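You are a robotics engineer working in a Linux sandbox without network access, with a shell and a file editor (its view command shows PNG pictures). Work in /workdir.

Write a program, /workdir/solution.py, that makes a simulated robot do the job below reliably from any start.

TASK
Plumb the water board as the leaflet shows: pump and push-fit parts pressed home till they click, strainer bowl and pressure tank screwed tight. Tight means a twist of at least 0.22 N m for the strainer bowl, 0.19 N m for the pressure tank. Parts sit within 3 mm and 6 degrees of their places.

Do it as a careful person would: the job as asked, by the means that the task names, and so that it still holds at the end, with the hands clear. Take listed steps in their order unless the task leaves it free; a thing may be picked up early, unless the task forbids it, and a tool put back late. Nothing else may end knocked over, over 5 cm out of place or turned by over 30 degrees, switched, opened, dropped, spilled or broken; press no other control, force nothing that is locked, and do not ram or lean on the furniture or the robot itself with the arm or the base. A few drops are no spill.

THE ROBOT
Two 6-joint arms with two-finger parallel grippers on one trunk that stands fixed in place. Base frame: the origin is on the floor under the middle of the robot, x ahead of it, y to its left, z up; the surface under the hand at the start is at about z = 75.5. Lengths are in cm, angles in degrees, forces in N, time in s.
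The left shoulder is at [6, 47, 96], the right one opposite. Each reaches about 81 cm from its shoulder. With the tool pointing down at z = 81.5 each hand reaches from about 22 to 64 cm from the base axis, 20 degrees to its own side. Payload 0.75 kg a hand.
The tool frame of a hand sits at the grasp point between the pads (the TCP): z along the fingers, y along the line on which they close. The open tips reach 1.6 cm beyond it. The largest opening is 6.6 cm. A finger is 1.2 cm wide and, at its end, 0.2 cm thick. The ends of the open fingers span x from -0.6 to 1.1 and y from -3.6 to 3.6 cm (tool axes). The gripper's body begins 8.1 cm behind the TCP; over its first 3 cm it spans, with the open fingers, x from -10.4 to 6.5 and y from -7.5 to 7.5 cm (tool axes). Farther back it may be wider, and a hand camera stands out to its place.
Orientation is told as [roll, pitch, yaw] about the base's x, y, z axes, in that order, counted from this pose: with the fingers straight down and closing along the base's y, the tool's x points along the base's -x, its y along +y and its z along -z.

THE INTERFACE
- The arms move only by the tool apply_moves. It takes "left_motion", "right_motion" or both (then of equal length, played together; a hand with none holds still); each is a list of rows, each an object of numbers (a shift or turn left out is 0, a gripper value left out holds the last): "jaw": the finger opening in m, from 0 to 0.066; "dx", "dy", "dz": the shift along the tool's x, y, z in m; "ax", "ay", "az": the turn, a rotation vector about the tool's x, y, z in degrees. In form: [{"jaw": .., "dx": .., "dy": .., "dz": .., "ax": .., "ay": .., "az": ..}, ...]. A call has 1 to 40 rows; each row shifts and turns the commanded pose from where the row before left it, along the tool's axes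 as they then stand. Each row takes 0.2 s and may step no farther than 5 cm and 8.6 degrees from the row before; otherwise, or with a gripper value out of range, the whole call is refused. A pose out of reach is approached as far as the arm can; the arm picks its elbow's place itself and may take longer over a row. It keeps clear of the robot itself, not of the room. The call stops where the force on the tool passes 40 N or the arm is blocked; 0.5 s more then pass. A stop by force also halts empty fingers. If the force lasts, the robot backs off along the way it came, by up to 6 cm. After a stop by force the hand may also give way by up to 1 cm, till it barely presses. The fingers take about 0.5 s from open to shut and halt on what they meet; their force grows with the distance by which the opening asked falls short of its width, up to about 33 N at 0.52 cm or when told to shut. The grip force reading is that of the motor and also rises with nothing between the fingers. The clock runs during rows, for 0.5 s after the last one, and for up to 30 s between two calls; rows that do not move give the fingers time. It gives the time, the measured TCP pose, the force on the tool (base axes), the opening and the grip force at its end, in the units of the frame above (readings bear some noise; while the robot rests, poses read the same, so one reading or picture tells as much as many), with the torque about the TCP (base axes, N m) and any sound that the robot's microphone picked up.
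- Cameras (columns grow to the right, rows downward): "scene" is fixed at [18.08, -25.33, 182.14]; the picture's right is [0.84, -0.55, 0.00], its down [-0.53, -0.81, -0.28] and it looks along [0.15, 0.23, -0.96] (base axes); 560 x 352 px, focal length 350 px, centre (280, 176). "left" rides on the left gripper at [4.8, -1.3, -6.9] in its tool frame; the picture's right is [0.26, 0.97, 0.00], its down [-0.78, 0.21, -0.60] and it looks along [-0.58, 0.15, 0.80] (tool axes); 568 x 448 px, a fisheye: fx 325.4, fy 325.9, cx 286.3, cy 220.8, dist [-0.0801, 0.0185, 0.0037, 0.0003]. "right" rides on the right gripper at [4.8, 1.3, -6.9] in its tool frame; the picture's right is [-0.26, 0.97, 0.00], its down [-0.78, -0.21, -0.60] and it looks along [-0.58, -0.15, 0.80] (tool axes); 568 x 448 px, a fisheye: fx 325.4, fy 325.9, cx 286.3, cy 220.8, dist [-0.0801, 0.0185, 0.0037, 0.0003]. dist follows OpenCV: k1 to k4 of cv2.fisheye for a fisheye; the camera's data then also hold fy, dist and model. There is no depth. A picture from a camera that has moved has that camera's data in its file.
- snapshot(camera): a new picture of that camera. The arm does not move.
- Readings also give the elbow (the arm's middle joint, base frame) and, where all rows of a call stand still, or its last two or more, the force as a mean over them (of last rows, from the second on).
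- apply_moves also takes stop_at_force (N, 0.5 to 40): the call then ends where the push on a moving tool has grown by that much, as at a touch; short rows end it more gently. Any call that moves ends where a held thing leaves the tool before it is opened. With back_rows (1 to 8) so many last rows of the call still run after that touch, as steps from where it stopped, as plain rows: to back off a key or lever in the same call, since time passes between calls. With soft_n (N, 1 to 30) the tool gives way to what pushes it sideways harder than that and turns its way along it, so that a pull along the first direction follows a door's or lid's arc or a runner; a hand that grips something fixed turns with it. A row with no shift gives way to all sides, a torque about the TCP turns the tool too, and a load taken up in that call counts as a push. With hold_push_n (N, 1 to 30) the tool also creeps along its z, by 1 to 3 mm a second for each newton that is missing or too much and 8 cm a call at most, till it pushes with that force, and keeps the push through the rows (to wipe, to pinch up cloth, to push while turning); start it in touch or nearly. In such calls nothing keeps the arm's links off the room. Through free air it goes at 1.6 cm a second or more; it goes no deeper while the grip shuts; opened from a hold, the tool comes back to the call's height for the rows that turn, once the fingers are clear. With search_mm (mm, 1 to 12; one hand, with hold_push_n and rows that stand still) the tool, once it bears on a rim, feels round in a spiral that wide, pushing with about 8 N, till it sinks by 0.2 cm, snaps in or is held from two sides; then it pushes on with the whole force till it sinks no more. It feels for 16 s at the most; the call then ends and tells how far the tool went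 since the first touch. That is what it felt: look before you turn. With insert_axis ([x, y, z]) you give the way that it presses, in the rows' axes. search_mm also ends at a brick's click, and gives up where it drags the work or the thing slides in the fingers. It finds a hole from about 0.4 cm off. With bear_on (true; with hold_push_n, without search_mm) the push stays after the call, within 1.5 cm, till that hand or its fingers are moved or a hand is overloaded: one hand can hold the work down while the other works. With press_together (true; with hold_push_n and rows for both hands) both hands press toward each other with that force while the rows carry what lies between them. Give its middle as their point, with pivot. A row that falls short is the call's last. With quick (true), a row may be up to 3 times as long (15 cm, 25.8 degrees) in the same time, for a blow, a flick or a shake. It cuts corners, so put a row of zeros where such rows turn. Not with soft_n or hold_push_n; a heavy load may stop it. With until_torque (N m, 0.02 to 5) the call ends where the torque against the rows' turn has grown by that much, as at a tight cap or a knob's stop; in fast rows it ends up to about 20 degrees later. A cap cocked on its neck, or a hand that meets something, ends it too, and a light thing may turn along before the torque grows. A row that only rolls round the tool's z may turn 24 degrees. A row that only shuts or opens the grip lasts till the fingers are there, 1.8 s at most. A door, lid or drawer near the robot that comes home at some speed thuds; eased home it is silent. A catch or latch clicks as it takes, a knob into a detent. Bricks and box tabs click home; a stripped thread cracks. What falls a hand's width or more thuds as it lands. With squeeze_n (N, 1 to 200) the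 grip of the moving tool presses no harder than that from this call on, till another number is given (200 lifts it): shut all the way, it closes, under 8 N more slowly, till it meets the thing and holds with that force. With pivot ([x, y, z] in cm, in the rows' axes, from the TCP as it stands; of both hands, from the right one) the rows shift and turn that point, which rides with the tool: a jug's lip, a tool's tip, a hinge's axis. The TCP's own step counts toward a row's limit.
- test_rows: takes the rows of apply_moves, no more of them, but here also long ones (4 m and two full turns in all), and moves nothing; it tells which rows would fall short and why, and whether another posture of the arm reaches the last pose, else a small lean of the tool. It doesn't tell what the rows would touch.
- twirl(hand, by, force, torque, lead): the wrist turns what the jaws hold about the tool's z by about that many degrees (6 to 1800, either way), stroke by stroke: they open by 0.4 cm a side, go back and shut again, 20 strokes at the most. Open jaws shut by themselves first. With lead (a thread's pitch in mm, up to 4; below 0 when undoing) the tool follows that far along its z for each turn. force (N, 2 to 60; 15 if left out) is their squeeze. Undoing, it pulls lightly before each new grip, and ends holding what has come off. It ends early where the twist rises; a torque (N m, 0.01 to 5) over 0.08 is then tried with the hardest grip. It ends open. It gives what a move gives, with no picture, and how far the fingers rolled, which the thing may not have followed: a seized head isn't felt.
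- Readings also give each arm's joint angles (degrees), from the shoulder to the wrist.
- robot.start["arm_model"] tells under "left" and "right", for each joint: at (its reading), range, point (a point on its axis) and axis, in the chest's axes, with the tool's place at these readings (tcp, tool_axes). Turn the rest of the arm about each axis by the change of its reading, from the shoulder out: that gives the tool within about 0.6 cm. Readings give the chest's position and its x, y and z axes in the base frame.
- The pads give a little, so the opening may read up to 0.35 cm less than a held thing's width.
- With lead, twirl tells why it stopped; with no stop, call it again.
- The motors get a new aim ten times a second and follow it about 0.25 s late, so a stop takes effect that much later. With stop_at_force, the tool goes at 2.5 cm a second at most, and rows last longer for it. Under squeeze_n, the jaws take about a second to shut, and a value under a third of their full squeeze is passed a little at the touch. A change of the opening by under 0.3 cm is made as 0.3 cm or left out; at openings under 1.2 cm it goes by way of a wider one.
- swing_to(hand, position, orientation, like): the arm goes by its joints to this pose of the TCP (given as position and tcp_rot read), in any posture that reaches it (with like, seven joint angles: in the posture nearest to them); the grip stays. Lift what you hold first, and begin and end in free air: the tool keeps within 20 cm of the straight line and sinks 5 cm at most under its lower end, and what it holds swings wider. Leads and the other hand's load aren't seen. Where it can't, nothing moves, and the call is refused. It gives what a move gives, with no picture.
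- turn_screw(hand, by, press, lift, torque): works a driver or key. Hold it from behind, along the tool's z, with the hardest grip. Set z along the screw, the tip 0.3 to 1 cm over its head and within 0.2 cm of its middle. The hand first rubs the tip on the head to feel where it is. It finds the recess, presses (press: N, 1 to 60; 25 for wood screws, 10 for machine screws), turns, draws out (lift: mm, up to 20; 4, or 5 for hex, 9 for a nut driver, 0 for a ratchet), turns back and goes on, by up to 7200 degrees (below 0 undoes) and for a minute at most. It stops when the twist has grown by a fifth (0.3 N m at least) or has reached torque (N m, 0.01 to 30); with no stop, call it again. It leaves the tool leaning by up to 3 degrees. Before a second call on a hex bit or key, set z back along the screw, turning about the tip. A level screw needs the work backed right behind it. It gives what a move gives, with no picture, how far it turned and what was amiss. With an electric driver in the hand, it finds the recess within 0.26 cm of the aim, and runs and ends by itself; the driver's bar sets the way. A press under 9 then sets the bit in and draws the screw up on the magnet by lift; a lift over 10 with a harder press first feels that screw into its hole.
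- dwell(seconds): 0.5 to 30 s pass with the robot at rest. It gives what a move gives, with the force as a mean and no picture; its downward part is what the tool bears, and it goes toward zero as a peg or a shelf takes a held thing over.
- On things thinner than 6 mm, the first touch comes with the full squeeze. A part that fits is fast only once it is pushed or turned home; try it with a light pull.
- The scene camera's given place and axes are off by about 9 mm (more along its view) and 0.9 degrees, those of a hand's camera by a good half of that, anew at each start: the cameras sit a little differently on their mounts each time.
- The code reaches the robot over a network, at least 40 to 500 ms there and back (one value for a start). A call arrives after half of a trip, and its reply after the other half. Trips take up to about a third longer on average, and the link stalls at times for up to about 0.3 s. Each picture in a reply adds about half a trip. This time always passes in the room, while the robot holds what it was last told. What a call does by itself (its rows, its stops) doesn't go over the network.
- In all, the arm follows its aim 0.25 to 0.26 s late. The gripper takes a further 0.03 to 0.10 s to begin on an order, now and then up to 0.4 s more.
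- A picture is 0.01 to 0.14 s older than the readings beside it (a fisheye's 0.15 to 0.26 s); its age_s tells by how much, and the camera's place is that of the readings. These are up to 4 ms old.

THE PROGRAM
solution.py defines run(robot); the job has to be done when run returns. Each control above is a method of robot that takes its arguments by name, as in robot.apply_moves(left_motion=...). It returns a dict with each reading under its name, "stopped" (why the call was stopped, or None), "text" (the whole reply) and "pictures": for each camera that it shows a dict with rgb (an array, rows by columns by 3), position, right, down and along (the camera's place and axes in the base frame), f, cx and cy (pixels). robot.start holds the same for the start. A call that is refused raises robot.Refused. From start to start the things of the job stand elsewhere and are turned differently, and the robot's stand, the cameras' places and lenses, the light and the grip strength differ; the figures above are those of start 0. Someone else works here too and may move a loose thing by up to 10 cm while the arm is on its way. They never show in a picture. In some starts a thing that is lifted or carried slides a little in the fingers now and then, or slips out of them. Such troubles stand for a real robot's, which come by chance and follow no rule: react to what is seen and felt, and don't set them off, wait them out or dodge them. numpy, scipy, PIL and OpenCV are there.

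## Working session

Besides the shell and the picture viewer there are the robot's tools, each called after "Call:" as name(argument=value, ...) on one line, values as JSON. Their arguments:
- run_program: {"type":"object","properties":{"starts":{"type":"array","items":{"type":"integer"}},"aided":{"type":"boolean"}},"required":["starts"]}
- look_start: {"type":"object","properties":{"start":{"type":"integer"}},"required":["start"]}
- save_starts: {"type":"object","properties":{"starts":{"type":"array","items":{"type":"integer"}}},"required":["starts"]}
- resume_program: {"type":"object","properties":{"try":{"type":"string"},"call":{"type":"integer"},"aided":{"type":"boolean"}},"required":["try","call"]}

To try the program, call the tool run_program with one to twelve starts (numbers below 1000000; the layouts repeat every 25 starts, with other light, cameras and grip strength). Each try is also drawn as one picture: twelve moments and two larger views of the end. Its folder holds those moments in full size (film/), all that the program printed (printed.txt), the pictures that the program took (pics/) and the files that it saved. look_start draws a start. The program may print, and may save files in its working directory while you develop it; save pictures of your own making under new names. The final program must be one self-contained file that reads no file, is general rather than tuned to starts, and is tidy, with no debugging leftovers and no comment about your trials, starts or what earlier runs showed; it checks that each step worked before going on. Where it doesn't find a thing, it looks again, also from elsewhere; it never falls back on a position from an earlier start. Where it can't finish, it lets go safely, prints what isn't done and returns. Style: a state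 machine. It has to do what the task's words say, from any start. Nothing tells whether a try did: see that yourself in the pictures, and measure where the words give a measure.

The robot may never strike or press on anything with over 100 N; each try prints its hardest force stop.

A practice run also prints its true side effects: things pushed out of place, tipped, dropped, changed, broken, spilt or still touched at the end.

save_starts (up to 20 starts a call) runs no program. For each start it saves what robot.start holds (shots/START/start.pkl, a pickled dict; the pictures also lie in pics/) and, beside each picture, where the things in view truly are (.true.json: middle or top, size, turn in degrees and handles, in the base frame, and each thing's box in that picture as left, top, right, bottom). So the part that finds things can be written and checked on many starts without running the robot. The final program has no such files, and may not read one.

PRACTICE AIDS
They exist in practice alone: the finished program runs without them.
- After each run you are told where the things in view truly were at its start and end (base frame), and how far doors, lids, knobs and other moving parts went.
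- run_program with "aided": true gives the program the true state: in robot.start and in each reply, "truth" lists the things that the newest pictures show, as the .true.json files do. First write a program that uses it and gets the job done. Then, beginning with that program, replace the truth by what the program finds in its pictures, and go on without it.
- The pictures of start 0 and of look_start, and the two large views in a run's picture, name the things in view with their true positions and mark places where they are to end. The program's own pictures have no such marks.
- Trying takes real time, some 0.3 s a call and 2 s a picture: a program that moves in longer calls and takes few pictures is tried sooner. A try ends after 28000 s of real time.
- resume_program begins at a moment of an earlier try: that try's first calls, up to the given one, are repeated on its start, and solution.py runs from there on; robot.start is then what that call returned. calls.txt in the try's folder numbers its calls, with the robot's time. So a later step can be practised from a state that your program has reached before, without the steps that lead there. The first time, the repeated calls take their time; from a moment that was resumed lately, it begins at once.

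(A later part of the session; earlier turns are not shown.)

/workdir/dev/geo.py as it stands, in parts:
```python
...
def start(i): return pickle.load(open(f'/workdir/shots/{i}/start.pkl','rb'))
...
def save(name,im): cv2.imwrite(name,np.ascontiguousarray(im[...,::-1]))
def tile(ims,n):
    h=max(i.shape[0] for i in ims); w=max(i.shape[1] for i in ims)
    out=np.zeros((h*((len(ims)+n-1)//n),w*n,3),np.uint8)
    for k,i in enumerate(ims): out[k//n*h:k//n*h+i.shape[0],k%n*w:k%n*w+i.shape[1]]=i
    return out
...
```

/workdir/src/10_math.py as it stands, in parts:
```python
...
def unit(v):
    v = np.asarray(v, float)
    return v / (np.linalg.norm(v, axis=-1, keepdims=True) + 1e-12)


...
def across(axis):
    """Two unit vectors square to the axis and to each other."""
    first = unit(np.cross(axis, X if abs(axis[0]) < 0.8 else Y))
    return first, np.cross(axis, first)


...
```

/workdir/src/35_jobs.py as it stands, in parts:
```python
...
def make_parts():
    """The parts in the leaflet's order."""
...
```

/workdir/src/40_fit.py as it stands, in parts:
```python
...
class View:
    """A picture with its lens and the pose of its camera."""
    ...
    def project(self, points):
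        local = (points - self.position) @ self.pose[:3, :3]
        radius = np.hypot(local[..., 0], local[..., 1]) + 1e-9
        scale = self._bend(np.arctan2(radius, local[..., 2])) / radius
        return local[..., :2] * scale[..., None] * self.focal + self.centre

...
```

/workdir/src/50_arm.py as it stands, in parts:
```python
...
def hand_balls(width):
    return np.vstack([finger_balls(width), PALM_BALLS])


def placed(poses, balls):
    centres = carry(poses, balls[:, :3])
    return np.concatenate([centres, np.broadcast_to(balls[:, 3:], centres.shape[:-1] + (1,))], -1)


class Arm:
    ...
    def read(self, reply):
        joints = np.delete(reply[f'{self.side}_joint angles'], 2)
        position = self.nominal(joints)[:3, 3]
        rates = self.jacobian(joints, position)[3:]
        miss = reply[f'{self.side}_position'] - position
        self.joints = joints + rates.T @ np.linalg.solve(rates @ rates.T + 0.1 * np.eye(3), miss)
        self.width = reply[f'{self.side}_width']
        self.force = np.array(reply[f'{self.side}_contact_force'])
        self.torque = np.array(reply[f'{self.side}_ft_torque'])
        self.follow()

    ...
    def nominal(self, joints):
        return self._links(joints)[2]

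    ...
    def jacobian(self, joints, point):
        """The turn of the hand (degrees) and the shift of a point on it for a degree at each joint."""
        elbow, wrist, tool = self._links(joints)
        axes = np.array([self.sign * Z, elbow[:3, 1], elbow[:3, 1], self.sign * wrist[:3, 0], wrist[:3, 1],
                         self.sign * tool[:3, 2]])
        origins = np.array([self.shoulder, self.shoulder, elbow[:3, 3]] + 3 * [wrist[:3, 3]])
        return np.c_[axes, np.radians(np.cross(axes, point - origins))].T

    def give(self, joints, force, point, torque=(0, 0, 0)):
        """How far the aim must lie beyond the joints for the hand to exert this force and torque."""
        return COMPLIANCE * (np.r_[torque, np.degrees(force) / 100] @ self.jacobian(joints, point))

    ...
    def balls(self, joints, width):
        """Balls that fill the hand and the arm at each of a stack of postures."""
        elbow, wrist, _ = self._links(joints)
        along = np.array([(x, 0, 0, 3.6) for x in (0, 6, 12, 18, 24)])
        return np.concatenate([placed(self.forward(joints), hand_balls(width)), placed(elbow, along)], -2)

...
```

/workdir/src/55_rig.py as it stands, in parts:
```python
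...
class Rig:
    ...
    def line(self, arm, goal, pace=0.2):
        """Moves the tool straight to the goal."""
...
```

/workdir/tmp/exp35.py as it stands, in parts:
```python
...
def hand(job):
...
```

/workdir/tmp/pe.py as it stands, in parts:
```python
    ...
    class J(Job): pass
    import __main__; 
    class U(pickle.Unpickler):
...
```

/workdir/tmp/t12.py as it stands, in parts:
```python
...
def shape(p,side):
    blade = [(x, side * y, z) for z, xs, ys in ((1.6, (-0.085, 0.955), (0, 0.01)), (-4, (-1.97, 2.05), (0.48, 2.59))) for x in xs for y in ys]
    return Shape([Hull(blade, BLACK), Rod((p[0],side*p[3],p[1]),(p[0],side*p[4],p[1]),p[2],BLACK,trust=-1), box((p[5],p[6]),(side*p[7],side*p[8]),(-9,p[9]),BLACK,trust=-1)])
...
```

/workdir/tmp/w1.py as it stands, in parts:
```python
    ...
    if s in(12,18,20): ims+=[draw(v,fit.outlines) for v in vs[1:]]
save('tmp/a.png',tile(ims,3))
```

```bash
cd /workdir && grep -E "^[0-9]+ (over|touch|dipped|gripped)" runs/035_start16/log.txt | head -31 | sed -E 's/T=.*//' | cut -c1-140; sed -n '/^1019 == dip/,/^1042 ==/p' runs/035_start16/log.txt | cut -c1-170
```

```text
1012 gripped miss=[-0.46 0.11 -0.04 0.00 -0.09 0.03] width=4.84 wanted=4.88 lean=10.00 tilt=9.64 q=[21.02 22.33 120.13 14.30 36.41 -87.60]
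1026 over 1 h=1.03 xy=[-0.03 -0.01] tilt=[-0.28 0.15 0.20] F=[-14.70 -16.90 -3.30] 
1027 touch h=0.68 xy=[0.10 0.12] tilt=[0.20 -0.28 0.09] F=[4.10 4.20 -0.80] 
1029 dipped h=0.61 xy=[0.10 0.11] tilt=[0.31 -0.29 -0.01] F=[-0.40 0.70 3.60] 
1039 over 2 h=1.06 xy=[-0.05 0.01] tilt=[-0.28 0.14 0.08] F=[-10.10 -12.10 -5.80] 
1040 touch h=0.87 xy=[0.25 0.17] tilt=[0.39 -0.63 0.22] F=[2.40 2.30 -0.80] 
1042 dipped h=0.52 xy=[-0.06 -0.01] tilt=[0.16 0.11 -0.15] F=[0.30 0.20 4.20] 
1052 over 3 h=1.07 xy=[-0.11 0.03] tilt=[-0.08 0.26 0.23] F=[-13.80 -14.10 -4.00] 
1053 touch h=0.92 xy=[0.12 0.19] tilt=[0.21 -0.24 -0.18] F=[3.30 2.40 -1.40] 
1055 dipped h=0.42 xy=[-0.19 0.08] tilt=[-0.01 0.05 0.48] F=[-12.80 -12.60 4.90] 
1062 over 4 h=0.91 xy=[0.02 -0.09] tilt=[-0.08 0.07 0.10] F=[15.40 17.30 -12.20] 
1063 touch h=0.90 xy=[0.18 0.00] tilt=[0.23 -0.34 -0.34] F=[14.00 15.20 -9.70] 
1065 dipped h=0.76 xy=[0.01 -0.13] tilt=[0.02 -0.23 0.74] F=[-3.80 -4.60 4.10] 
1075 over 5 h=1.26 xy=[0.27 0.30] tilt=[0.41 -0.33 -0.13] F=[-2.00 -1.10 -1.90] 
1076 touch h=0.87 xy=[0.22 0.17] tilt=[0.28 -0.34 -0.10] F=[2.30 3.40 -1.20] 
1078 dipped h=0.50 xy=[0.12 0.13] tilt=[0.02 -0.05 0.07] F=[-4.90 -6.10 5.00] 
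1087 over 6 h=1.10 xy=[-0.22 -0.04] tilt=[0.12 -0.06 0.05] F=[-3.40 -4.00 -2.90] 
1088 touch h=0.74 xy=[-0.14 0.01] tilt=[-0.06 -0.03 0.10] F=[-13.50 -15.30 -2.80] 
1090 dipped h=0.51 xy=[-0.22 -0.14] tilt=[-0.29 0.35 -0.22] F=[-8.10 -12.00 3.20] 
1096 over 7 h=1.08 xy=[0.18 -0.09] tilt=[-0.02 -0.08 0.03] F=[10.20 11.40 -13.20] 
1097 touch h=0.82 xy=[0.29 -0.04] tilt=[0.58 -0.64 0.15] F=[11.20 15.50 -11.00] 
1099 dipped h=0.72 xy=[-0.04 -0.04] tilt=[-0.06 0.09 0.18] F=[-6.50 -4.10 5.10] 
1109 over 8 h=1.09 xy=[0.02 0.22] tilt=[-0.24 -0.22 0.27] F=[-6.60 -7.20 -3.00] 
1110 touch h=0.81 xy=[0.13 0.35] tilt=[0.41 -0.40 0.09] F=[2.40 2.80 -0.60] 
1112 dipped h=0.56 xy=[0.12 0.12] tilt=[-0.10 -0.13 0.01] F=[-2.70 -6.60 4.60] 
1123 over 9 h=1.11 xy=[-0.14 -0.20] tilt=[-0.25 0.07 0.06] F=[-4.50 -6.70 -1.80] 
1124 touch h=0.85 xy=[-0.06 -0.07] tilt=[0.27 -0.03 -0.10] F=[-0.20 1.80 -1.30] 
1126 dipped h=0.78 xy=[-0.10 -0.05] tilt=[0.14 -0.18 0.21] F=[0.40 0.40 3.00] 
1138 over 1 h=0.93 xy=[0.00 0.04] tilt=[-0.43 0.12 0.06] F=[1.40 3.20 -0.90] 
1139 touch h=0.50 xy=[0.10 0.13] tilt=[-0.06 -0.05 -0.09] F=[-2.40 -0.40 1.50] 
1141 dipped h=0.22 xy=[0.09 0.16] tilt=[0.31 0.04 -0.26] F=[-2.20 -3.30 6.80] 
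1019 == dip pump t=26.60 cpu=1.96 real=06:30:30
1020 settle miss=[-0.09 -0.12 -0.22] tilt=0.39 strain=[-0.14 1.36 -0.28 -0.13 -0.09 0.25] trim=[-0.02 -0.30 -0.01 0.26 0.19 -0.05]
1022 anchor share=0.71 n=155 step=[0.15 -0.29 0.27 0.07 -0.00 0.06] pic=7
1022 anchor share=0.66 n=292 step=[0.28 -0.27 0.25 0.07 0.09 -0.18] pic=8
1022 spot share=0.59 n=172 step=[-0.23 -0.31 -0.14 0.03 -0.00 -0.01] pic=9 err=[-0.06 0.20 0.07] tilt 0.6/0
1023 settle miss=[-0.08 -0.22 -0.37] tilt=0.48 strain=[-0.18 1.26 -0.10 -0.03 -0.09 -0.08] trim=[-0.02 -0.30 -0.01 0.26 0.19 -0.05]
1024 settle miss=[0.11 0.12 0.12] tilt=0.10 strain=[-0.10 1.31 -0.19 -0.14 0.18 0.21] trim=[-0.02 -0.23 -0.22 0.24 0.37 -0.03]
1025 settle miss=[0.13 0.17 0.06] tilt=0.54 strain=[-0.04 1.09 -0.25 -0.13 -0.14 0.04] trim=[-0.02 -0.26 -0.20 0.22 0.21 -0.08]
1026 settle miss=[0.03 0.01 0.07] tilt=0.38 strain=[0.09 0.91 0.00 -0.01 -0.57 -0.11] trim=[-0.02 -0.36 -0.07 0.24 0.07 -0.06]
1026 over 1 h=1.03 xy=[-0.03 -0.01] tilt=[-0.28 0.15 0.20] F=[-14.70 -16.90 -3.30] T=[-0.14 -0.01 0.02] w=4.84 s=
1027 touch h=0.68 xy=[0.10 0.12] tilt=[0.20 -0.28 0.09] F=[4.10 4.20 -0.80] T=[-0.31 0.09 0.02] w=4.84 s=
1029 dipped h=0.61 xy=[0.10 0.11] tilt=[0.31 -0.29 -0.01] F=[-0.40 0.70 3.60] T=[0.20 -0.33 -0.06] w=4.84 s=
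1029 == dip pump t=37.20 cpu=2.59 real=06:30:55
1031 settle miss=[0.18 0.12 0.39] tilt=0.43 strain=[0.13 -1.38 -0.64 -0.23 0.39 0.28] trim=[-0.02 -0.36 -0.07 0.24 0.07 -0.06]
1032 settle miss=[0.17 0.10 0.33] tilt=0.42 strain=[0.12 -1.31 -0.46 -0.18 0.26 0.23] trim=[-0.02 -0.43 -0.14 0.20 0.07 -0.03]
1035 anchor share=0.74 n=154 step=[-0.02 -0.10 0.23 0.03 -0.06 -0.14] pic=10
1035 anchor share=0.65 n=281 step=[0.25 -0.30 0.22 0.09 0.06 -0.21] pic=11
1035 spot share=0.48 n=137 step=[0.21 1.19 0.43 -0.09 0.06 0.03] pic=12 err=[-0.15 0.09 -0.12] tilt 1.4/1
1036 settle miss=[0.17 0.15 0.33] tilt=0.47 strain=[0.09 0.83 -0.02 -0.05 -0.07 0.29] trim=[-0.02 -0.49 0.02 0.16 -0.04 -0.00]
1037 settle miss=[0.23 0.28 0.22] tilt=0.90 strain=[-0.11 0.81 -0.54 -0.03 -0.00 0.18] trim=[-0.02 -0.49 -0.08 0.16 -0.15 -0.00]
1038 settle miss=[-0.10 0.06 0.05] tilt=0.24 strain=[-0.07 0.78 -0.32 0.09 -0.16 0.12] trim=[-0.02 -0.49 -0.09 0.23 -0.11 -0.00]
1039 settle miss=[0.05 -0.01 0.04] tilt=0.32 strain=[0.05 0.75 -0.31 0.15 0.24 -0.20] trim=[-0.02 -0.49 -0.09 0.26 -0.12 -0.01]
1039 over 2 h=1.06 xy=[-0.05 0.01] tilt=[-0.28 0.14 0.08] F=[-10.10 -12.10 -5.80] T=[0.12 -0.22 0.03] w=4.84 s=
1040 touch h=0.87 xy=[0.25 0.17] tilt=[0.39 -0.63 0.22] F=[2.40 2.30 -0.80] T=[-0.32 0.10 0.06] w=4.84 s=
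1042 dipped h=0.52 xy=[-0.06 -0.01] tilt=[0.16 0.11 -0.15] F=[0.30 0.20 4.20] T=[-0.31 0.21 -0.06] w=4.84 s=
1042 == dip pump t=52.80 cpu=3.26 real=06:31:37
```

```bash
cd /workdir && cat > tmp/fr.py <<'E'
import sys,glob,json; sys.path.insert(0,'dev')
from S import *
import matplotlib; matplotlib.use('Agg'); import matplotlib.pyplot as plt
E
python3 -c "import matplotlib" 2>&1; head -3 runs/035_start16/aims.txt; cat runs/035_start*/aims.txt | python3 -c "
import sys,json,collections
c=collections.Counter(tuple(json.loads(l)[8:11]) for l in sys.stdin); print(c.most_common(20))"; cat src/10_math.py | grep -A2 "^def "  | grep -E "^def|\"\"\""
```

```text
Traceback (most recent call last):
  File "<string>", line 1, in <module>
    import matplotlib
ModuleNotFoundError: No module named 'matplotlib'
[1001, "right", 14, [19.212, 10.521, 119.032, 11.213, 46.581, -84.952], [19.7, 12.7, 0.0, 118.7, 10.5, 46.9, -83.9], [38.68, -32.46, 84.33], "", false, "move", "travel", "take", false]
[1004, "right", 9, [20.271, 17.456, 119.91, 12.802, 41.34, -86.536], [20.2, 17.6, 0.0, 120.1, 12.3, 41.0, -86.3], [38.46, -32.08, 80.86], "", true, "move", "line", "take", false]
[1006, "right", 2, [20.498, 18.319, 119.493, 12.99, 40.211, -86.695], [20.2, 18.7, 0.0, 120.1, 12.8, 40.3, -86.6], [38.4, -31.99, 80.2], "", true, "move", "nudge", "settle", false]
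[(('move', 'nudge', 'settle'), 188), (('move', 'nudge', 'creep'), 90), (('grip', 'wind_back', 'screw'), 71), (('move', 'line', 'dip'), 66), (('move', 'swing_to', 'stroke'), 49), (('bear', 'dip', 'step'), 43), (('move', 'swing_to', 'wind_back'), 40), (('bear', 'wind_back', 'screw'), 39), (('move', 'travel', 'take'), 26), (('move', 'line', 'lift'), 26), (('move', 'nudge', 'dip'), 24), (('move', 'line', 'take'), 23), (('bear', 'press', 'step'), 21), (('move', 'travel', 'align'), 16), (('move', 'curve', 'let_go'), 16), (('move', 'line', 'ring'), 16), (('move', 'line', 'let_go'), 15), (('move', 'travel', 'watch'), 14), (('grip', 'holding', 'recover'), 14), (('grip', 'take', 'pick'), 12)]
def unit(v):
def norm(v):
def dot(a, b):
def angle(a, b):
def wrap(degrees):
def heading(v):
def pose(rotation=None, position=(0, 0, 0)):
def shift(x, y=None, z=None):
def translations(steps):
def turn(axis, degrees):
    """Pose of a pure rotation; a stack of them for an array of angles."""
def turn_about(point, axis, degrees):
def swing(point, start, end):
    """The least turn about the point that takes one direction into another."""
def inverse(poses):
def carry(poses, points):
    """The points moved by a pose, or by each of a stack of poses."""
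def nudged(start, step):
    """The pose turned about its own origin by step[:3] and shifted by step[3:], in base axes."""
def offset(start, end):
    """The step that nudges start into end."""
def apart(a, b):
    """Distance and angle between two poses."""
def frame(z_axis, y_hint, position=(0, 0, 0)):
def across(axis):
    """Two unit vectors square to the axis and to each other."""
def stiffness(degrees, cm):
    """Information matrix of a pose that is known to so many degrees and cm along the base axes."""
def tied(body, hinge, degrees, cm):
    """The same for a body that can turn and shift by so much about and along the axes of a hinge pose."""
```

```bash
cd /workdir && cat > tmp/fr.py <<'E'
import sys,glob,json; sys.path.insert(0,'dev')
from S import *
def load(runs):
    D=[]
    for k,f in enumerate(sorted(sum([glob.glob(f'runs/{r}_start*/aims.txt') for r in runs],[]))):
        s=int(f.split('start')[1].split('/')[0]); st=start(s%25 if s>39 else s); arms={h:Arm(h,st) for h in ('left','right')}; prev={}
        W={p.name:p.weight for p in make_parts()}
        for l in open(f):
            n,h,rows,aim,q,pos,load,known,c1,c2,c3,stop=json.loads(l)[:12]; a=arms[h]
            a.read({h+'_joint angles':q,h+'_position':np.array(pos),h+'_width':0,h+'_contact_force':0,h+'_ft_torque':0})
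            q=a.joints.copy(); aim=np.array(aim); t=a.nominal(q)
            lag=a.lag(q)+a.give(q,W.get(load,0)*Z,t[:3,3])
            if h in prev and known and not stop: D.append(dict(k=k,s=s,n=n,h=h,rows=rows,aim=aim,q=q,dq=q-prev[h][1],da=aim-prev[h][0],e=aim-q-lag,e0=prev[h][2],load=load,c=(c1,c2,c3),J=a.jacobian(q,t[:3,3])))
            prev[h]=(aim,q,aim-q-lag)
    return D
def plot(panels,name='tmp/a.png',w=420,cols=3):
    ims=[]
    for title,x,y,c,xr,yr in panels:
        im=np.full((w,w,3),255,np.uint8); f=lambda u,v:(int((u-xr[0])/(xr[1]-xr[0])*w),int((yr[1]-v)/(yr[1]-yr[0])*w))
        for g in np.arange(-5,5.1,.5): cv2.line(im,f(xr[0],g),f(xr[1],g),(225,225,225) if g else (120,120,120))
        cv2.line(im,f(0,yr[0]),f(0,yr[1]),(120,120,120))
        for u,v,k in zip(np.clip(x,xr[0]+.02*np.ptp(xr),xr[1]-.02*np.ptp(xr)),y,c): cv2.circle(im,f(u,v),2,tuple(int(t) for t in np.random.default_rng(k).integers(0,220,3)),-1)
        cv2.putText(im,f'{title} x{xr} y{yr}',(4,14),0,.45,(0,0,0)); cv2.rectangle(im,(0,0),(w-1,w-1),0); ims.append(im)
    cv2.imwrite(name,tile(ims,cols))
if __name__=='__main__':
    D=[d for d in load(sys.argv[1:]) if d['c'][1]=='nudge' and d['c'][2]!='dip']
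    print(len(D))
    plot([(f'j{j}',[d['dq'][j] for d in D],[d['e'][j] for d in D],[d['k'] for d in D],(-1.5,1.5),(-2,2) if j==1 else (-1,1)) for j in range(6)])
E
python3 tmp/fr.py 035
```

```text
263
```

View /workdir/tmp/a.png

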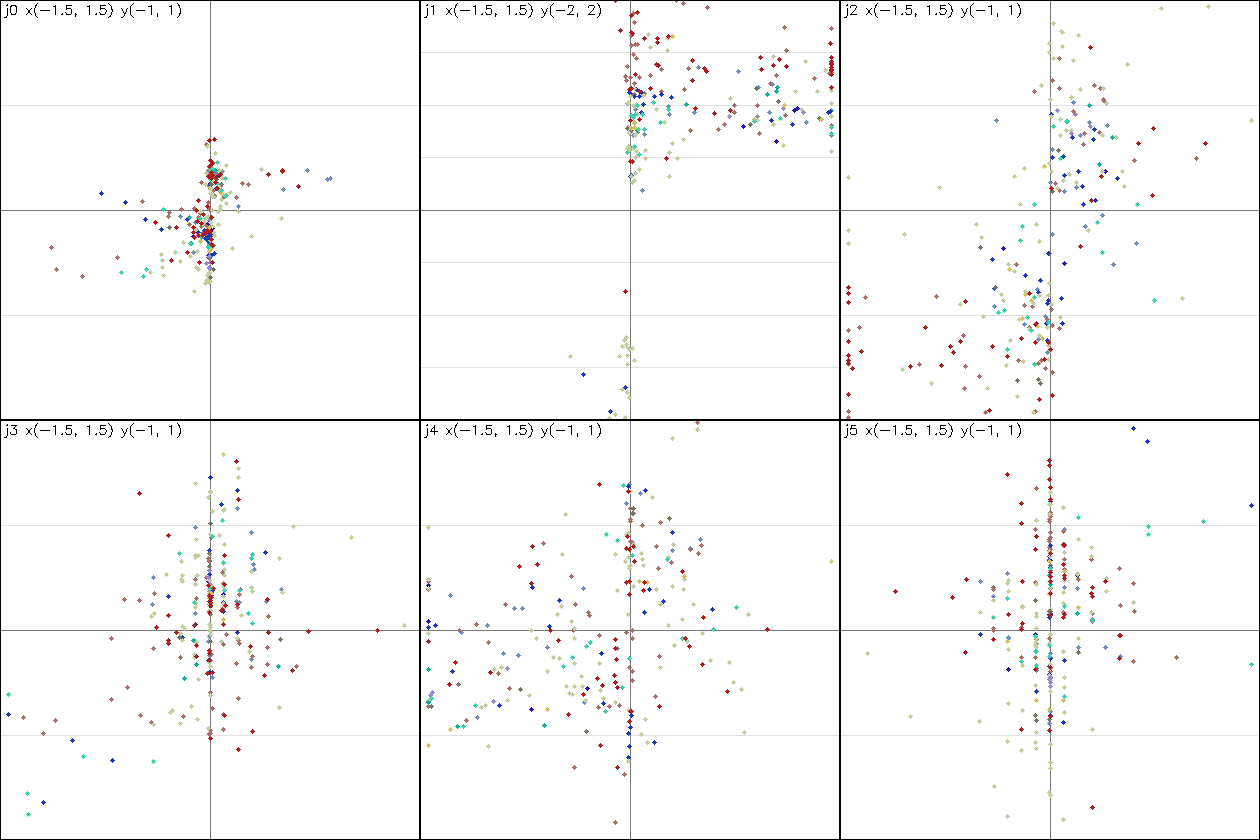

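```bash
cd /workdir && python3 - <<'E'
import sys; sys.path.insert(0,'tmp')
from fr import *
D=[d for d in load(['035']) if d['s']==16 and d['h']=='right' and 1014<d['n']<1080]
for d in D:
    print(d['n'],d['c'][1][:5].ljust(5),d['c'][2][:4],f"{d['rows']:2d}",'|'.join(f"{d['da'][j]:5.2f} {d['dq'][j]:5.2f} {d['e'][j]:5.2f}" for j in (0,1,2,3,4)))
E
```

```text
1015 trave alig 11 26.86 26.71  0.07|33.39 30.90  1.44|-60.76 -59.30 -1.83|-6.36 -6.59  0.11|22.66 22.41  0.63
1020 line  dip  4 -0.16  0.06 -0.15| 1.11  1.50  1.06| 1.53 -0.01 -0.29|-0.29 -0.31  0.13|-2.65 -2.12  0.10
1023 line  dip  2 -0.09 -0.04 -0.20| 0.57  0.67  0.96| 0.38  0.21 -0.12| 0.52  0.42  0.23|-0.78 -0.78  0.10
1024 nudge sett  2 -0.00 -0.08 -0.12| 0.13  0.01  1.08| 0.65  0.95 -0.42|-0.13  0.00  0.09|-0.01 -0.46  0.55
1025 nudge sett  2  0.03 -0.04 -0.06| 0.00  0.25  0.83|-0.67 -0.64 -0.45|-0.02 -0.01  0.09| 0.37  0.84  0.07
1026 nudge sett  2  0.24  0.11  0.07|-0.01  0.28  0.55|-0.15 -0.53 -0.07|-0.06 -0.20  0.23|-0.49  0.08 -0.50
1027 nudge dip  3 -0.26 -0.01 -0.18| 0.51  0.13  0.94| 0.75  0.52  0.16| 0.21  0.10  0.34|-0.63 -1.29  0.17
1028 dip   step  3  0.08 -0.02 -0.07| 0.41 -0.02  1.37| 0.34  0.16  0.34|-0.08  0.09  0.17| 0.38 -0.33  0.88
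1029 dip   step  3  0.03 -0.01 -0.03| 0.56 -0.01  1.93| 0.19  0.05  0.48|-0.13 -0.00  0.04|-0.02  0.05  0.81
1030 line  dip 12  0.00 -0.06  0.03|-4.74 -0.80 -2.02|-1.37 -0.21 -0.68|-0.01  0.01  0.02| 1.31  1.79  0.32
1031 line  dip  1  0.14  0.06  0.11| 0.21 -0.06 -1.74|-0.04 -0.01 -0.71|-0.02 -0.01  0.01| 0.25  0.12  0.46
1032 nudge sett  1 -0.01  0.00  0.10|-0.02 -0.02 -1.74| 0.04 -0.08 -0.60| 0.01 -0.00  0.02|-0.04  0.09  0.33
1033 nudge sett  1 -0.01  0.00  0.10|-0.06 -0.00 -1.78|-0.08 -0.79  0.11|-0.04  0.00 -0.02| 0.02  0.41 -0.06
1036 line  dip 10  0.38  0.40  0.07| 2.06 -0.07  0.34| 2.06  2.16 -0.00|-1.18 -1.30  0.11|-2.77 -2.70 -0.11
1037 nudge sett  2 -0.26 -0.07 -0.12|-0.01  0.01  0.32|-0.90 -0.28 -0.62| 0.03  0.01  0.13| 0.68  0.71 -0.15
1038 nudge sett  2  0.02 -0.01 -0.09|-0.01  0.03  0.29|-0.13 -0.35 -0.40|-0.00 -0.20  0.33|-0.58 -0.46 -0.27
1039 nudge sett  2  0.24  0.12  0.03| 0.00  0.02  0.26|-0.07 -0.07 -0.41| 0.19  0.11  0.41| 0.60  0.22  0.12
1040 nudge dip  4 -0.26 -0.09 -0.14| 0.71 -0.01  0.99| 1.06  0.51  0.14| 0.06  0.00  0.46|-1.44 -1.49  0.17
1041 dip   step  3  0.13 -0.01 -0.00| 0.25  0.05  1.18| 0.27  0.39  0.01| 0.00  0.10  0.36| 0.62  0.21  0.58
1042 dip   step  3  0.01 -0.03  0.04| 0.76  0.07  1.87| 0.14  0.03  0.13|-0.08  0.29 -0.01|-0.28 -0.11  0.41
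1043 line  dip 13  0.00  0.02  0.02|-4.88 -1.05 -1.97|-1.09 -0.33 -0.62| 0.07 -0.09  0.15| 1.64  1.79  0.25
1044 line  dip  1  0.03  0.10 -0.05| 0.32  0.01 -1.65|-0.24 -0.18 -0.68|-0.20 -0.40  0.35|-0.03  0.02  0.20
1047 line  dip 10 -0.67 -0.51 -0.20| 2.47 -0.06  0.90| 1.41  0.82 -0.09| 2.42  2.20  0.56|-2.55 -2.30 -0.04
1048 nudge sett  2  0.00 -0.10 -0.10| 0.12  0.03  0.98| 0.65  0.38  0.18| 0.02  0.30  0.28| 0.33 -0.03  0.32
1049 nudge sett  1  0.25 -0.02  0.18| 0.09  0.38  0.67| 0.02  0.01  0.18|-0.16 -0.01  0.12| 0.01  0.82 -0.49
1050 nudge sett  3  0.02  0.20 -0.01|-0.01  0.11  0.56|-0.74 -0.12 -0.44|-0.06 -0.20  0.26|-0.55 -0.72 -0.31
1051 nudge sett  1 -0.30 -0.00 -0.30| 0.00 -0.00  0.57|-0.22 -0.01 -0.65| 0.20  0.00  0.46| 0.76 -0.01  0.46
1052 nudge sett  1 -0.04 -0.19 -0.15| 0.00 -0.02  0.58|-0.06 -0.14 -0.57| 0.03  0.30  0.18| 0.12  0.46  0.12
1053 nudge dip  3  0.27  0.02  0.09| 0.56  0.21  0.94| 0.93 -0.07  0.43|-0.15 -0.19  0.23|-1.34 -0.76 -0.45
1054 dip   step  3 -0.08  0.09 -0.08| 0.21 -0.03  1.16| 0.22  0.72 -0.07| 0.01 -0.10  0.35| 0.73 -0.17  0.44
1055 dip   step  3 -0.12  0.01 -0.21| 0.84  0.22  1.79| 0.27 -0.09  0.29| 0.06  0.30  0.10|-0.82 -0.20 -0.18
1056 line  dip 13  0.02 -0.08 -0.11|-4.84 -1.06 -2.00|-1.35 -0.70 -0.36|-0.12 -0.09  0.07| 2.34  2.32 -0.16
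1057 line  dip  2 -0.17 -0.07 -0.20| 0.24 -0.16 -1.58| 0.54 -0.02  0.20|-0.06 -0.12  0.13|-0.77 -0.74 -0.18
1060 line  dip  7  1.40  0.92  0.28|-1.34 -0.71 -2.21| 4.63  4.03  0.81|-3.73 -3.19 -0.38|-6.44 -6.07 -0.53
1061 nudge sett  1 -0.02  0.07  0.19| 0.20 -0.03 -1.98|-0.08  0.38  0.35| 0.06 -0.08 -0.24|-0.03 -0.34 -0.22
1062 nudge sett  1  0.04  0.15  0.08|-0.15 -0.14 -1.99| 0.14  0.11  0.38|-0.12 -0.42  0.07| 0.46  0.03  0.21
1063 nudge dip  2 -0.01  0.02  0.05| 0.21 -0.04 -1.73| 0.62  0.19  0.81| 0.01 -0.19  0.27|-1.60 -0.69 -0.69
1064 dip   step  7 -0.14 -0.04 -0.05| 2.77 -0.15  1.18|-0.24  0.48  0.09| 0.12  0.19  0.20| 1.24 -0.13  0.68
1065 dip   step  3  0.05  0.02 -0.03| 0.61  0.07  1.72| 0.07 -0.08  0.23|-0.09  0.01  0.10|-0.05  0.13  0.50
1066 line  dip 12  0.00  0.03 -0.06|-4.74 -0.64 -2.38|-1.00 -0.93  0.16|-0.16 -0.19  0.13| 1.32  2.29 -0.47
1067 line  dip  2  0.22  0.20 -0.05| 0.47 -0.05 -1.85| 0.01 -0.08  0.25| 0.14 -0.10  0.38|-0.34 -0.40 -0.41
1070 line  dip 11  1.54  1.31  0.19| 3.33  0.89  0.61|-1.00 -0.78  0.03|-5.58 -4.90 -0.26|-0.61 -0.78 -0.24
1071 nudge sett  2 -0.01  0.07  0.11| 0.15  0.04  0.71| 0.62  0.53  0.11| 0.03 -0.11 -0.11|-0.14 -0.49  0.11
1072 nudge sett  1  0.00  0.01  0.10| 0.02 -0.00  0.73|-0.55  0.07 -0.51|-0.05  0.00 -0.17| 0.52  0.28  0.35
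1073 nudge sett  1 -0.01 -0.03  0.12| 0.06 -0.01  0.80|-0.06 -0.01 -0.56|-0.06 -0.21 -0.02| 0.04  0.19  0.19
1074 nudge sett  1  0.01  0.08  0.05| 0.06  0.10  0.77|-0.07 -0.49 -0.13| 0.02 -0.10  0.11|-0.51  0.11 -0.43
1075 nudge sett  2 -0.25 -0.07 -0.12| 0.04  0.04  0.77| 0.67  0.15  0.38| 0.11  0.11  0.11|-0.02 -0.52  0.07
1076 nudge dip  2  0.02 -0.01 -0.09| 0.52  0.18  1.10| 0.21  0.46  0.13| 0.00 -0.10  0.22|-0.56 -0.54  0.06
1077 dip   step  2  0.14  0.07 -0.02| 0.31  0.27  1.14|-0.23 -0.03 -0.07| 0.05 -0.11  0.38| 0.79  0.35  0.50
1078 dip   step  3 -0.09 -0.05 -0.06| 0.78  0.16  1.76| 0.60 -0.09  0.62| 0.04  0.21  0.20|-0.74 -0.28  0.03
1079 line  dip 13  0.00 -0.01 -0.05|-4.82 -0.85 -2.22|-1.41 -0.51 -0.27|-0.08 -0.10  0.23| 2.23  2.27 -0.01
```

```bash
cd /workdir && sed -n '/^1154 turned/,/^1160/p' runs/035_start23/log.txt | cut -c1-190; grep -E "^115[3-9] " runs/035_start23/moves.txt | cut -c1-330 | sed 's/{"right joints.*//'; grep -E "^\[115[3-9]," runs/035_start23/aims.txt | cut -c1-150; grep -A12 "^class Shape" src/20_solids.py; sed -n '/^class Shape/,$p' src/20_solids.py | tail -n +13
```

```text
1154 turned 1079 h=0.33 xy=[-0.09 -0.06] tilt=[-0.69 -0.28 -69.21] F=[7.20 7.60 4.30] T=[-0.72 0.04 -0.42] w=5.46 s=
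1157 settle miss=[-0.41 -0.41 -1.60] tilt=2.43 strain=[-0.14 -0.10 0.54 -0.51 0.76 -0.43] trim=[0.08 0.54 -0.76 0.05 0.18 0.39]
1158 TROUBLE something is in the way of the right arm 
1158 == recover tank t=297.80 cpu=12.19 real=06:41:33
1160 == regrip tank t=302.00 cpu=12.20 real=06:41:41
1153 right 2 t287.4 [60.55, -11.62, 85.76] F[-15.5, -5.9, 1.8] T[-0.03, -0.14, -0.09] w5.47 g32.6 None 
1154 right 16 t291.9 [60.7, -11.66, 85.64] F[7.2, 7.6, 4.3] T[-0.72, 0.04, -0.42] w5.46 g32.8 stopped in row 10 (right hand): the torque grew by the amount asked; the commanded pose is now the measured one 
1155 right 3 t293.1 [60.68, -11.65, 85.64] F[-1.3, -1.2, -9.6] T[0.04, -0.44, 0.39] w5.46 g33.3 None 
1156 right 2 t294.4 [60.85, -11.52, 85.98] F[0.8, 0.2, -6.9] T[-0.2, 0.1, -0.01] w6.56 g0.1 None 
1157 right 3 t295.6 [61.05, -11.27, 87.42] F[18.1, 12.1, -4.1] T[-0.23, 0.23, 0.0] w6.56 g0.1 None 
1158 right 8 t297.8 [60.92, -11.5, 87.14] F[6.3, 2.9, 1.3] T[0.17, -0.11, 0.0] w6.56 g0.0 None 
1159 right 2 t298.8 [60.87, -11.52, 87.07] F[6.1, 2.5, 1.6] T[0.14, -0.07, -0.01] w6.56 g0.0 None 
[1153, "right", 2, [22.233, 63.591, 30.355, 39.117, 73.158, -77.724], [22.3, 63.9, 0.0, 31.3, 38.9, 73.0, -77.8], [60.55, -11.62, 85.76], "", true, "g
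[1154, "right", 16, [43.919, 64.89, 28.887, -39.955, 73.871, 75.421], [36.1, 44.9, 0.0, 68.8, -21.9, 29.9, 28.6], [60.7, -11.66, 85.64], "tank", true,
[1155, "right", 3, [36.204, 43.341, 67.709, -21.914, 29.878, 28.988], [36.1, 44.8, 0.0, 68.9, -22.0, 29.8, 28.7], [60.68, -11.65, 85.64], "tank", fals
[1156, "right", 2, [36.204, 43.341, 67.709, -21.914, 29.878, 28.988], [36.1, 44.7, 0.0, 68.5, -21.7, 29.8, 29.1], [60.85, -11.52, 85.98], "", false, "
[1157, "right", 3, [33.527, 41.278, 70.09, -5.164, 25.837, 5.16], [33.6, 42.6, 0.0, 70.5, -4.7, 25.0, 5.2], [61.05, -11.27, 87.42], "", false, "move",
[1158, "right", 8, [33.515, 43.491, 70.24, -5.236, 26.213, 5.075], [33.5, 42.6, 0.0, 70.9, -5.1, 25.3, 5.6], [60.92, -11.5, 87.14], "", false, "move",
[1159, "right", 2, [33.515, 43.491, 70.24, -5.236, 26.213, 5.075], [33.6, 42.6, 0.0, 71.0, -5.2, 25.3, 5.6], [60.87, -11.52, 87.07], "", false, "grip"
class Shape:
    """Solids that move together."""

    def __init__(self, solids, spacing=0.3):
        self.solids, self.spacing = solids, spacing
        rods = [s for s in solids if isinstance(s, Rod)]
        hulls = [s for s in solids if isinstance(s, Hull)]
        ordered = rods + hulls
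        self.rod_count = len(rods)
        self.middles = np.array([s.middle for s in ordered])
        self.reaches = np.array([s.reach for s in ordered])
        self.colours = np.array([(s.colour, s.cap) for s in ordered], float)
        self.trusts = np.array([s.trust for s in ordered], float)
        self.trusts = np.array([s.trust for s in ordered], float)
        self.rods = np.array([(*s.a, *s.axis, s.length, *s.radii) for s in rods]).reshape(-1, 9)
        self.faces = np.array([np.resize(s.faces, (MAX_FACES, 4)) for s in hulls]).reshape(-1, MAX_FACES, 4)
        self.middle = (self.middles.min(0) + self.middles.max(0)) / 2
        self.reach = (norm(self.middles - self.middle) + self.reaches).max()

    def edges(self, eye):
        """Points, tangents, steps and trust of all edges that a fit may use."""
        found = [(p, t, np.full(len(p), step), np.full(len(p), s.trust))
                 for s in self.solids if s.trust > 0 for p, t, step in s.edges(eye, self.spacing)]
        return [np.concatenate(column) for column in zip(*found)]

    def distance(self, points, within):
        """Distance of each point from the shape; exact only where it is under within."""
        result = np.array(np.broadcast_to(within, len(points)), float)
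        for solid in self.solids:
            near = np.flatnonzero(norm(points - solid.middle) - solid.reach < result)
            if len(near):
                result[near] = np.minimum(result[near], solid.distance(points[near]))
        return result

    def marks(self):
        """Points spread evenly over the shape's edges."""
        points = np.vstack([self.edges(self.middle + 1000 * eye)[0] for eye in (X + 0.1 * Z, Y + 0.1 * Z)])
        chosen, gaps = [], norm(points - self.middle) + 100
        for _ in range(40):
            chosen.append(points[gaps.argmax()])
            gaps = np.minimum(gaps, norm(points - chosen[-1]))
        return np.array(chosen)

    def cast(self, eye, rays):
        """Depth, colour and trust of what each ray from the eye meets first."""
        towards = self.middles - eye
        along = rays @ towards.T
        ray, solid = np.nonzero((dot(towards, towards) - along ** 2 < self.reaches ** 2) & (along > -self.reaches))
        depth, cap = np.empty(len(ray)), np.empty(len(ray), int)
        rod = solid < self.rod_count
        with np.errstate(divide='ignore', invalid='ignore'):
            depth[rod], cap[rod] = self._meet_rods(eye, rays[ray[rod]], self.rods[solid[rod]])
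            depth[~rod], cap[~rod] = self._meet_hulls(eye, rays[ray[~rod]], self.faces[solid[~rod] - self.rod_count])
        order = np.argsort(-depth)
        result = np.full(len(rays), np.inf), np.zeros((len(rays), 3)), np.zeros(len(rays))
        for column, values in zip(result, (depth, self.colours[solid, cap], self.trusts[solid])):
            column[ray[order]] = values[order]
        return result

    @staticmethod
    def _meet_rods(eye, rays, rods):
        start, axis, length, r0, r1 = eye - rods[:, :3], rods[:, 3:6], *rods[:, 6:].T
        slope, h0, dh = (r1 - r0) / length, dot(start, axis), dot(rays, axis)
        radius = r0 - 0.002 + slope * h0
        a = 1 - dh ** 2 * (1 + slope ** 2)
        b = dot(start, rays) - h0 * dh - radius * slope * dh
        c = dot(start, start) - h0 ** 2 - radius ** 2
        side = (-b - np.sqrt(b * b - a * c)) / a
        height = h0 + side * dh
        side = np.where((side > 0) & (height >= 0) & (height <= length), side, np.inf)
        end = (np.where(dh < 0, length, 0) - h0) / dh
        end = np.where((end > 0) & (a * end ** 2 + 2 * b * end + c <= 0), end, np.inf)
        return np.minimum(side, end), (end < side) & (dh < 0)

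    @staticmethod
    def _meet_hulls(eye, rays, faces):
        rate = dot(faces[..., :3], rays[:, None])
        t = -(faces[..., :3] @ eye + faces[..., 3] + 0.001) / rate
        entries = np.where(rate < 0, t, -np.inf)
        entry, leave = entries.max(1), np.where(rate >= 0, t, np.inf).min(1)
        top = faces[np.arange(len(rays)), entries.argmax(1), 2] > 0.9
        return np.where((entry < leave) & (leave > 0), np.maximum(entry, 0), np.inf), top


class Body:
    """A shape at a pose."""

    def __init__(self, name, shape, at=None):
        self.name, self.shape, self.pose = name, shape, at

    @property
    def position(self):
        return self.pose[:3, 3]

    @property
    def middle(self):
        return carry(self.pose, self.shape.middle)

    def distance(self, points, within):
        return self.shape.distance(carry(inverse(self.pose), points), within)


def cast(bodies, eye, rays):
    """Depth, colour, trust and index of the body that each ray meets first."""
    depth, colour = np.full(len(rays), np.inf), np.tile(np.array(WOOD, float), (len(rays), 1))
    trust, index = np.ones(len(rays)), np.full(len(rays), -1)
    for i, body in enumerate(bodies):
        towards = body.middle - eye
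        near = np.flatnonzero(towards @ towards - (rays @ towards) ** 2 < body.shape.reach ** 2)
        if len(near):
            d, c, t = body.shape.cast(carry(inverse(body.pose), eye), rays[near] @ body.pose[:3, :3])
            nearer = d < depth[near]
            hit = near[nearer]
            depth[hit], colour[hit], trust[hit], index[hit] = d[nearer], c[nearer], t[nearer], i
    return depth, colour, trust, index
```

```bash
cd /workdir && cat > tmp/hb.py <<'E'
import sys; sys.path.insert(0,'dev')
from S import *
out=pickle.load(open('runs/035_start20/hand.pkl','rb')); st=start(20); a=Arm('left',st); ims=[]
for rgb,P,f,c,dist,tool,w,q in out:
    v=View(st['pictures']['right']); v.rgb,v.pose=rgb,P
    im=cv2.resize((255*(rgb/255)**.55).astype(np.uint8),None,fx=1.3,fy=1.3,interpolation=cv2.INTER_CUBIC)
    B=placed(tool,hand_balls(w)); B=np.vstack([B,a.balls(q,w)[-5:]])
    m=np.zeros(im.shape[:2],np.uint8)
    for b in B:
        d=unit(b[:3]-v.position); e1,e2=across(d); t=np.radians(np.arange(0,360,15))
        pts=v.project(b[:3]+b[3]*(np.cos(t)[:,None]*e1+np.sin(t)[:,None]*e2))
        cv2.fillPoly(m,[(pts*1.3).astype(np.int32)],1)
    cs,_=cv2.findContours(m,cv2.RETR_LIST,cv2.CHAIN_APPROX_NONE); cv2.drawContours(im,cs,-1,(0,255,0),1)
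    ims.append(im[::-1,::-1])
save('tmp/a.png',tile(ims,2)); print(len(out))
E
python3 tmp/hb.py; python3 - <<'E'
import pickle,collections,re
r=pickle.load(open('/workdir/runs/035_start20/body.pkl','rb'))
print(collections.Counter(re.sub(r'[\d.]+','N',t)[:260] for s,q,t in r).most_common(8))
E
```

```text
6
[('every row is in reach', 149), ('left hand would fall short: row N (row N: joint N at its end (N is at the shoulder); short by N cm and N degrees; another posture of the arm reaches the last pose)', 20), ('right hand would fall short: row N (row N: joint N at its end (N is at the shoulder); short by N cm and N degrees; another posture of the arm reaches the last pose)', 20), ("left hand would fall short: row N (row N: the arm would meet the robot's body; short by N cm and N degrees; no clear posture reaches the last pose from here)", 13), ("right hand would fall short: row N (row N: the arm would meet the robot's body; short by N cm and N degrees; no clear posture reaches the last pose from here)", 13), ("right hand would fall short: row N (row N: the arm would meet the robot's body; short by N cm and N degrees; no clear posture reaches the last pose from here; it does with the tool turned by [-N, N, -N] degrees about the base axes)", 4), ('right hand would fall short: row N (row N: joint N at its end (N is at the shoulder); short by N cm and N degrees; no clear posture reaches the last pose from here)', 4), ('left hand would fall short: row N (row N: joint N at its end (N is at the shoulder); short by N cm and N degrees; no clear posture reaches the last pose from here)', 3)]
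```

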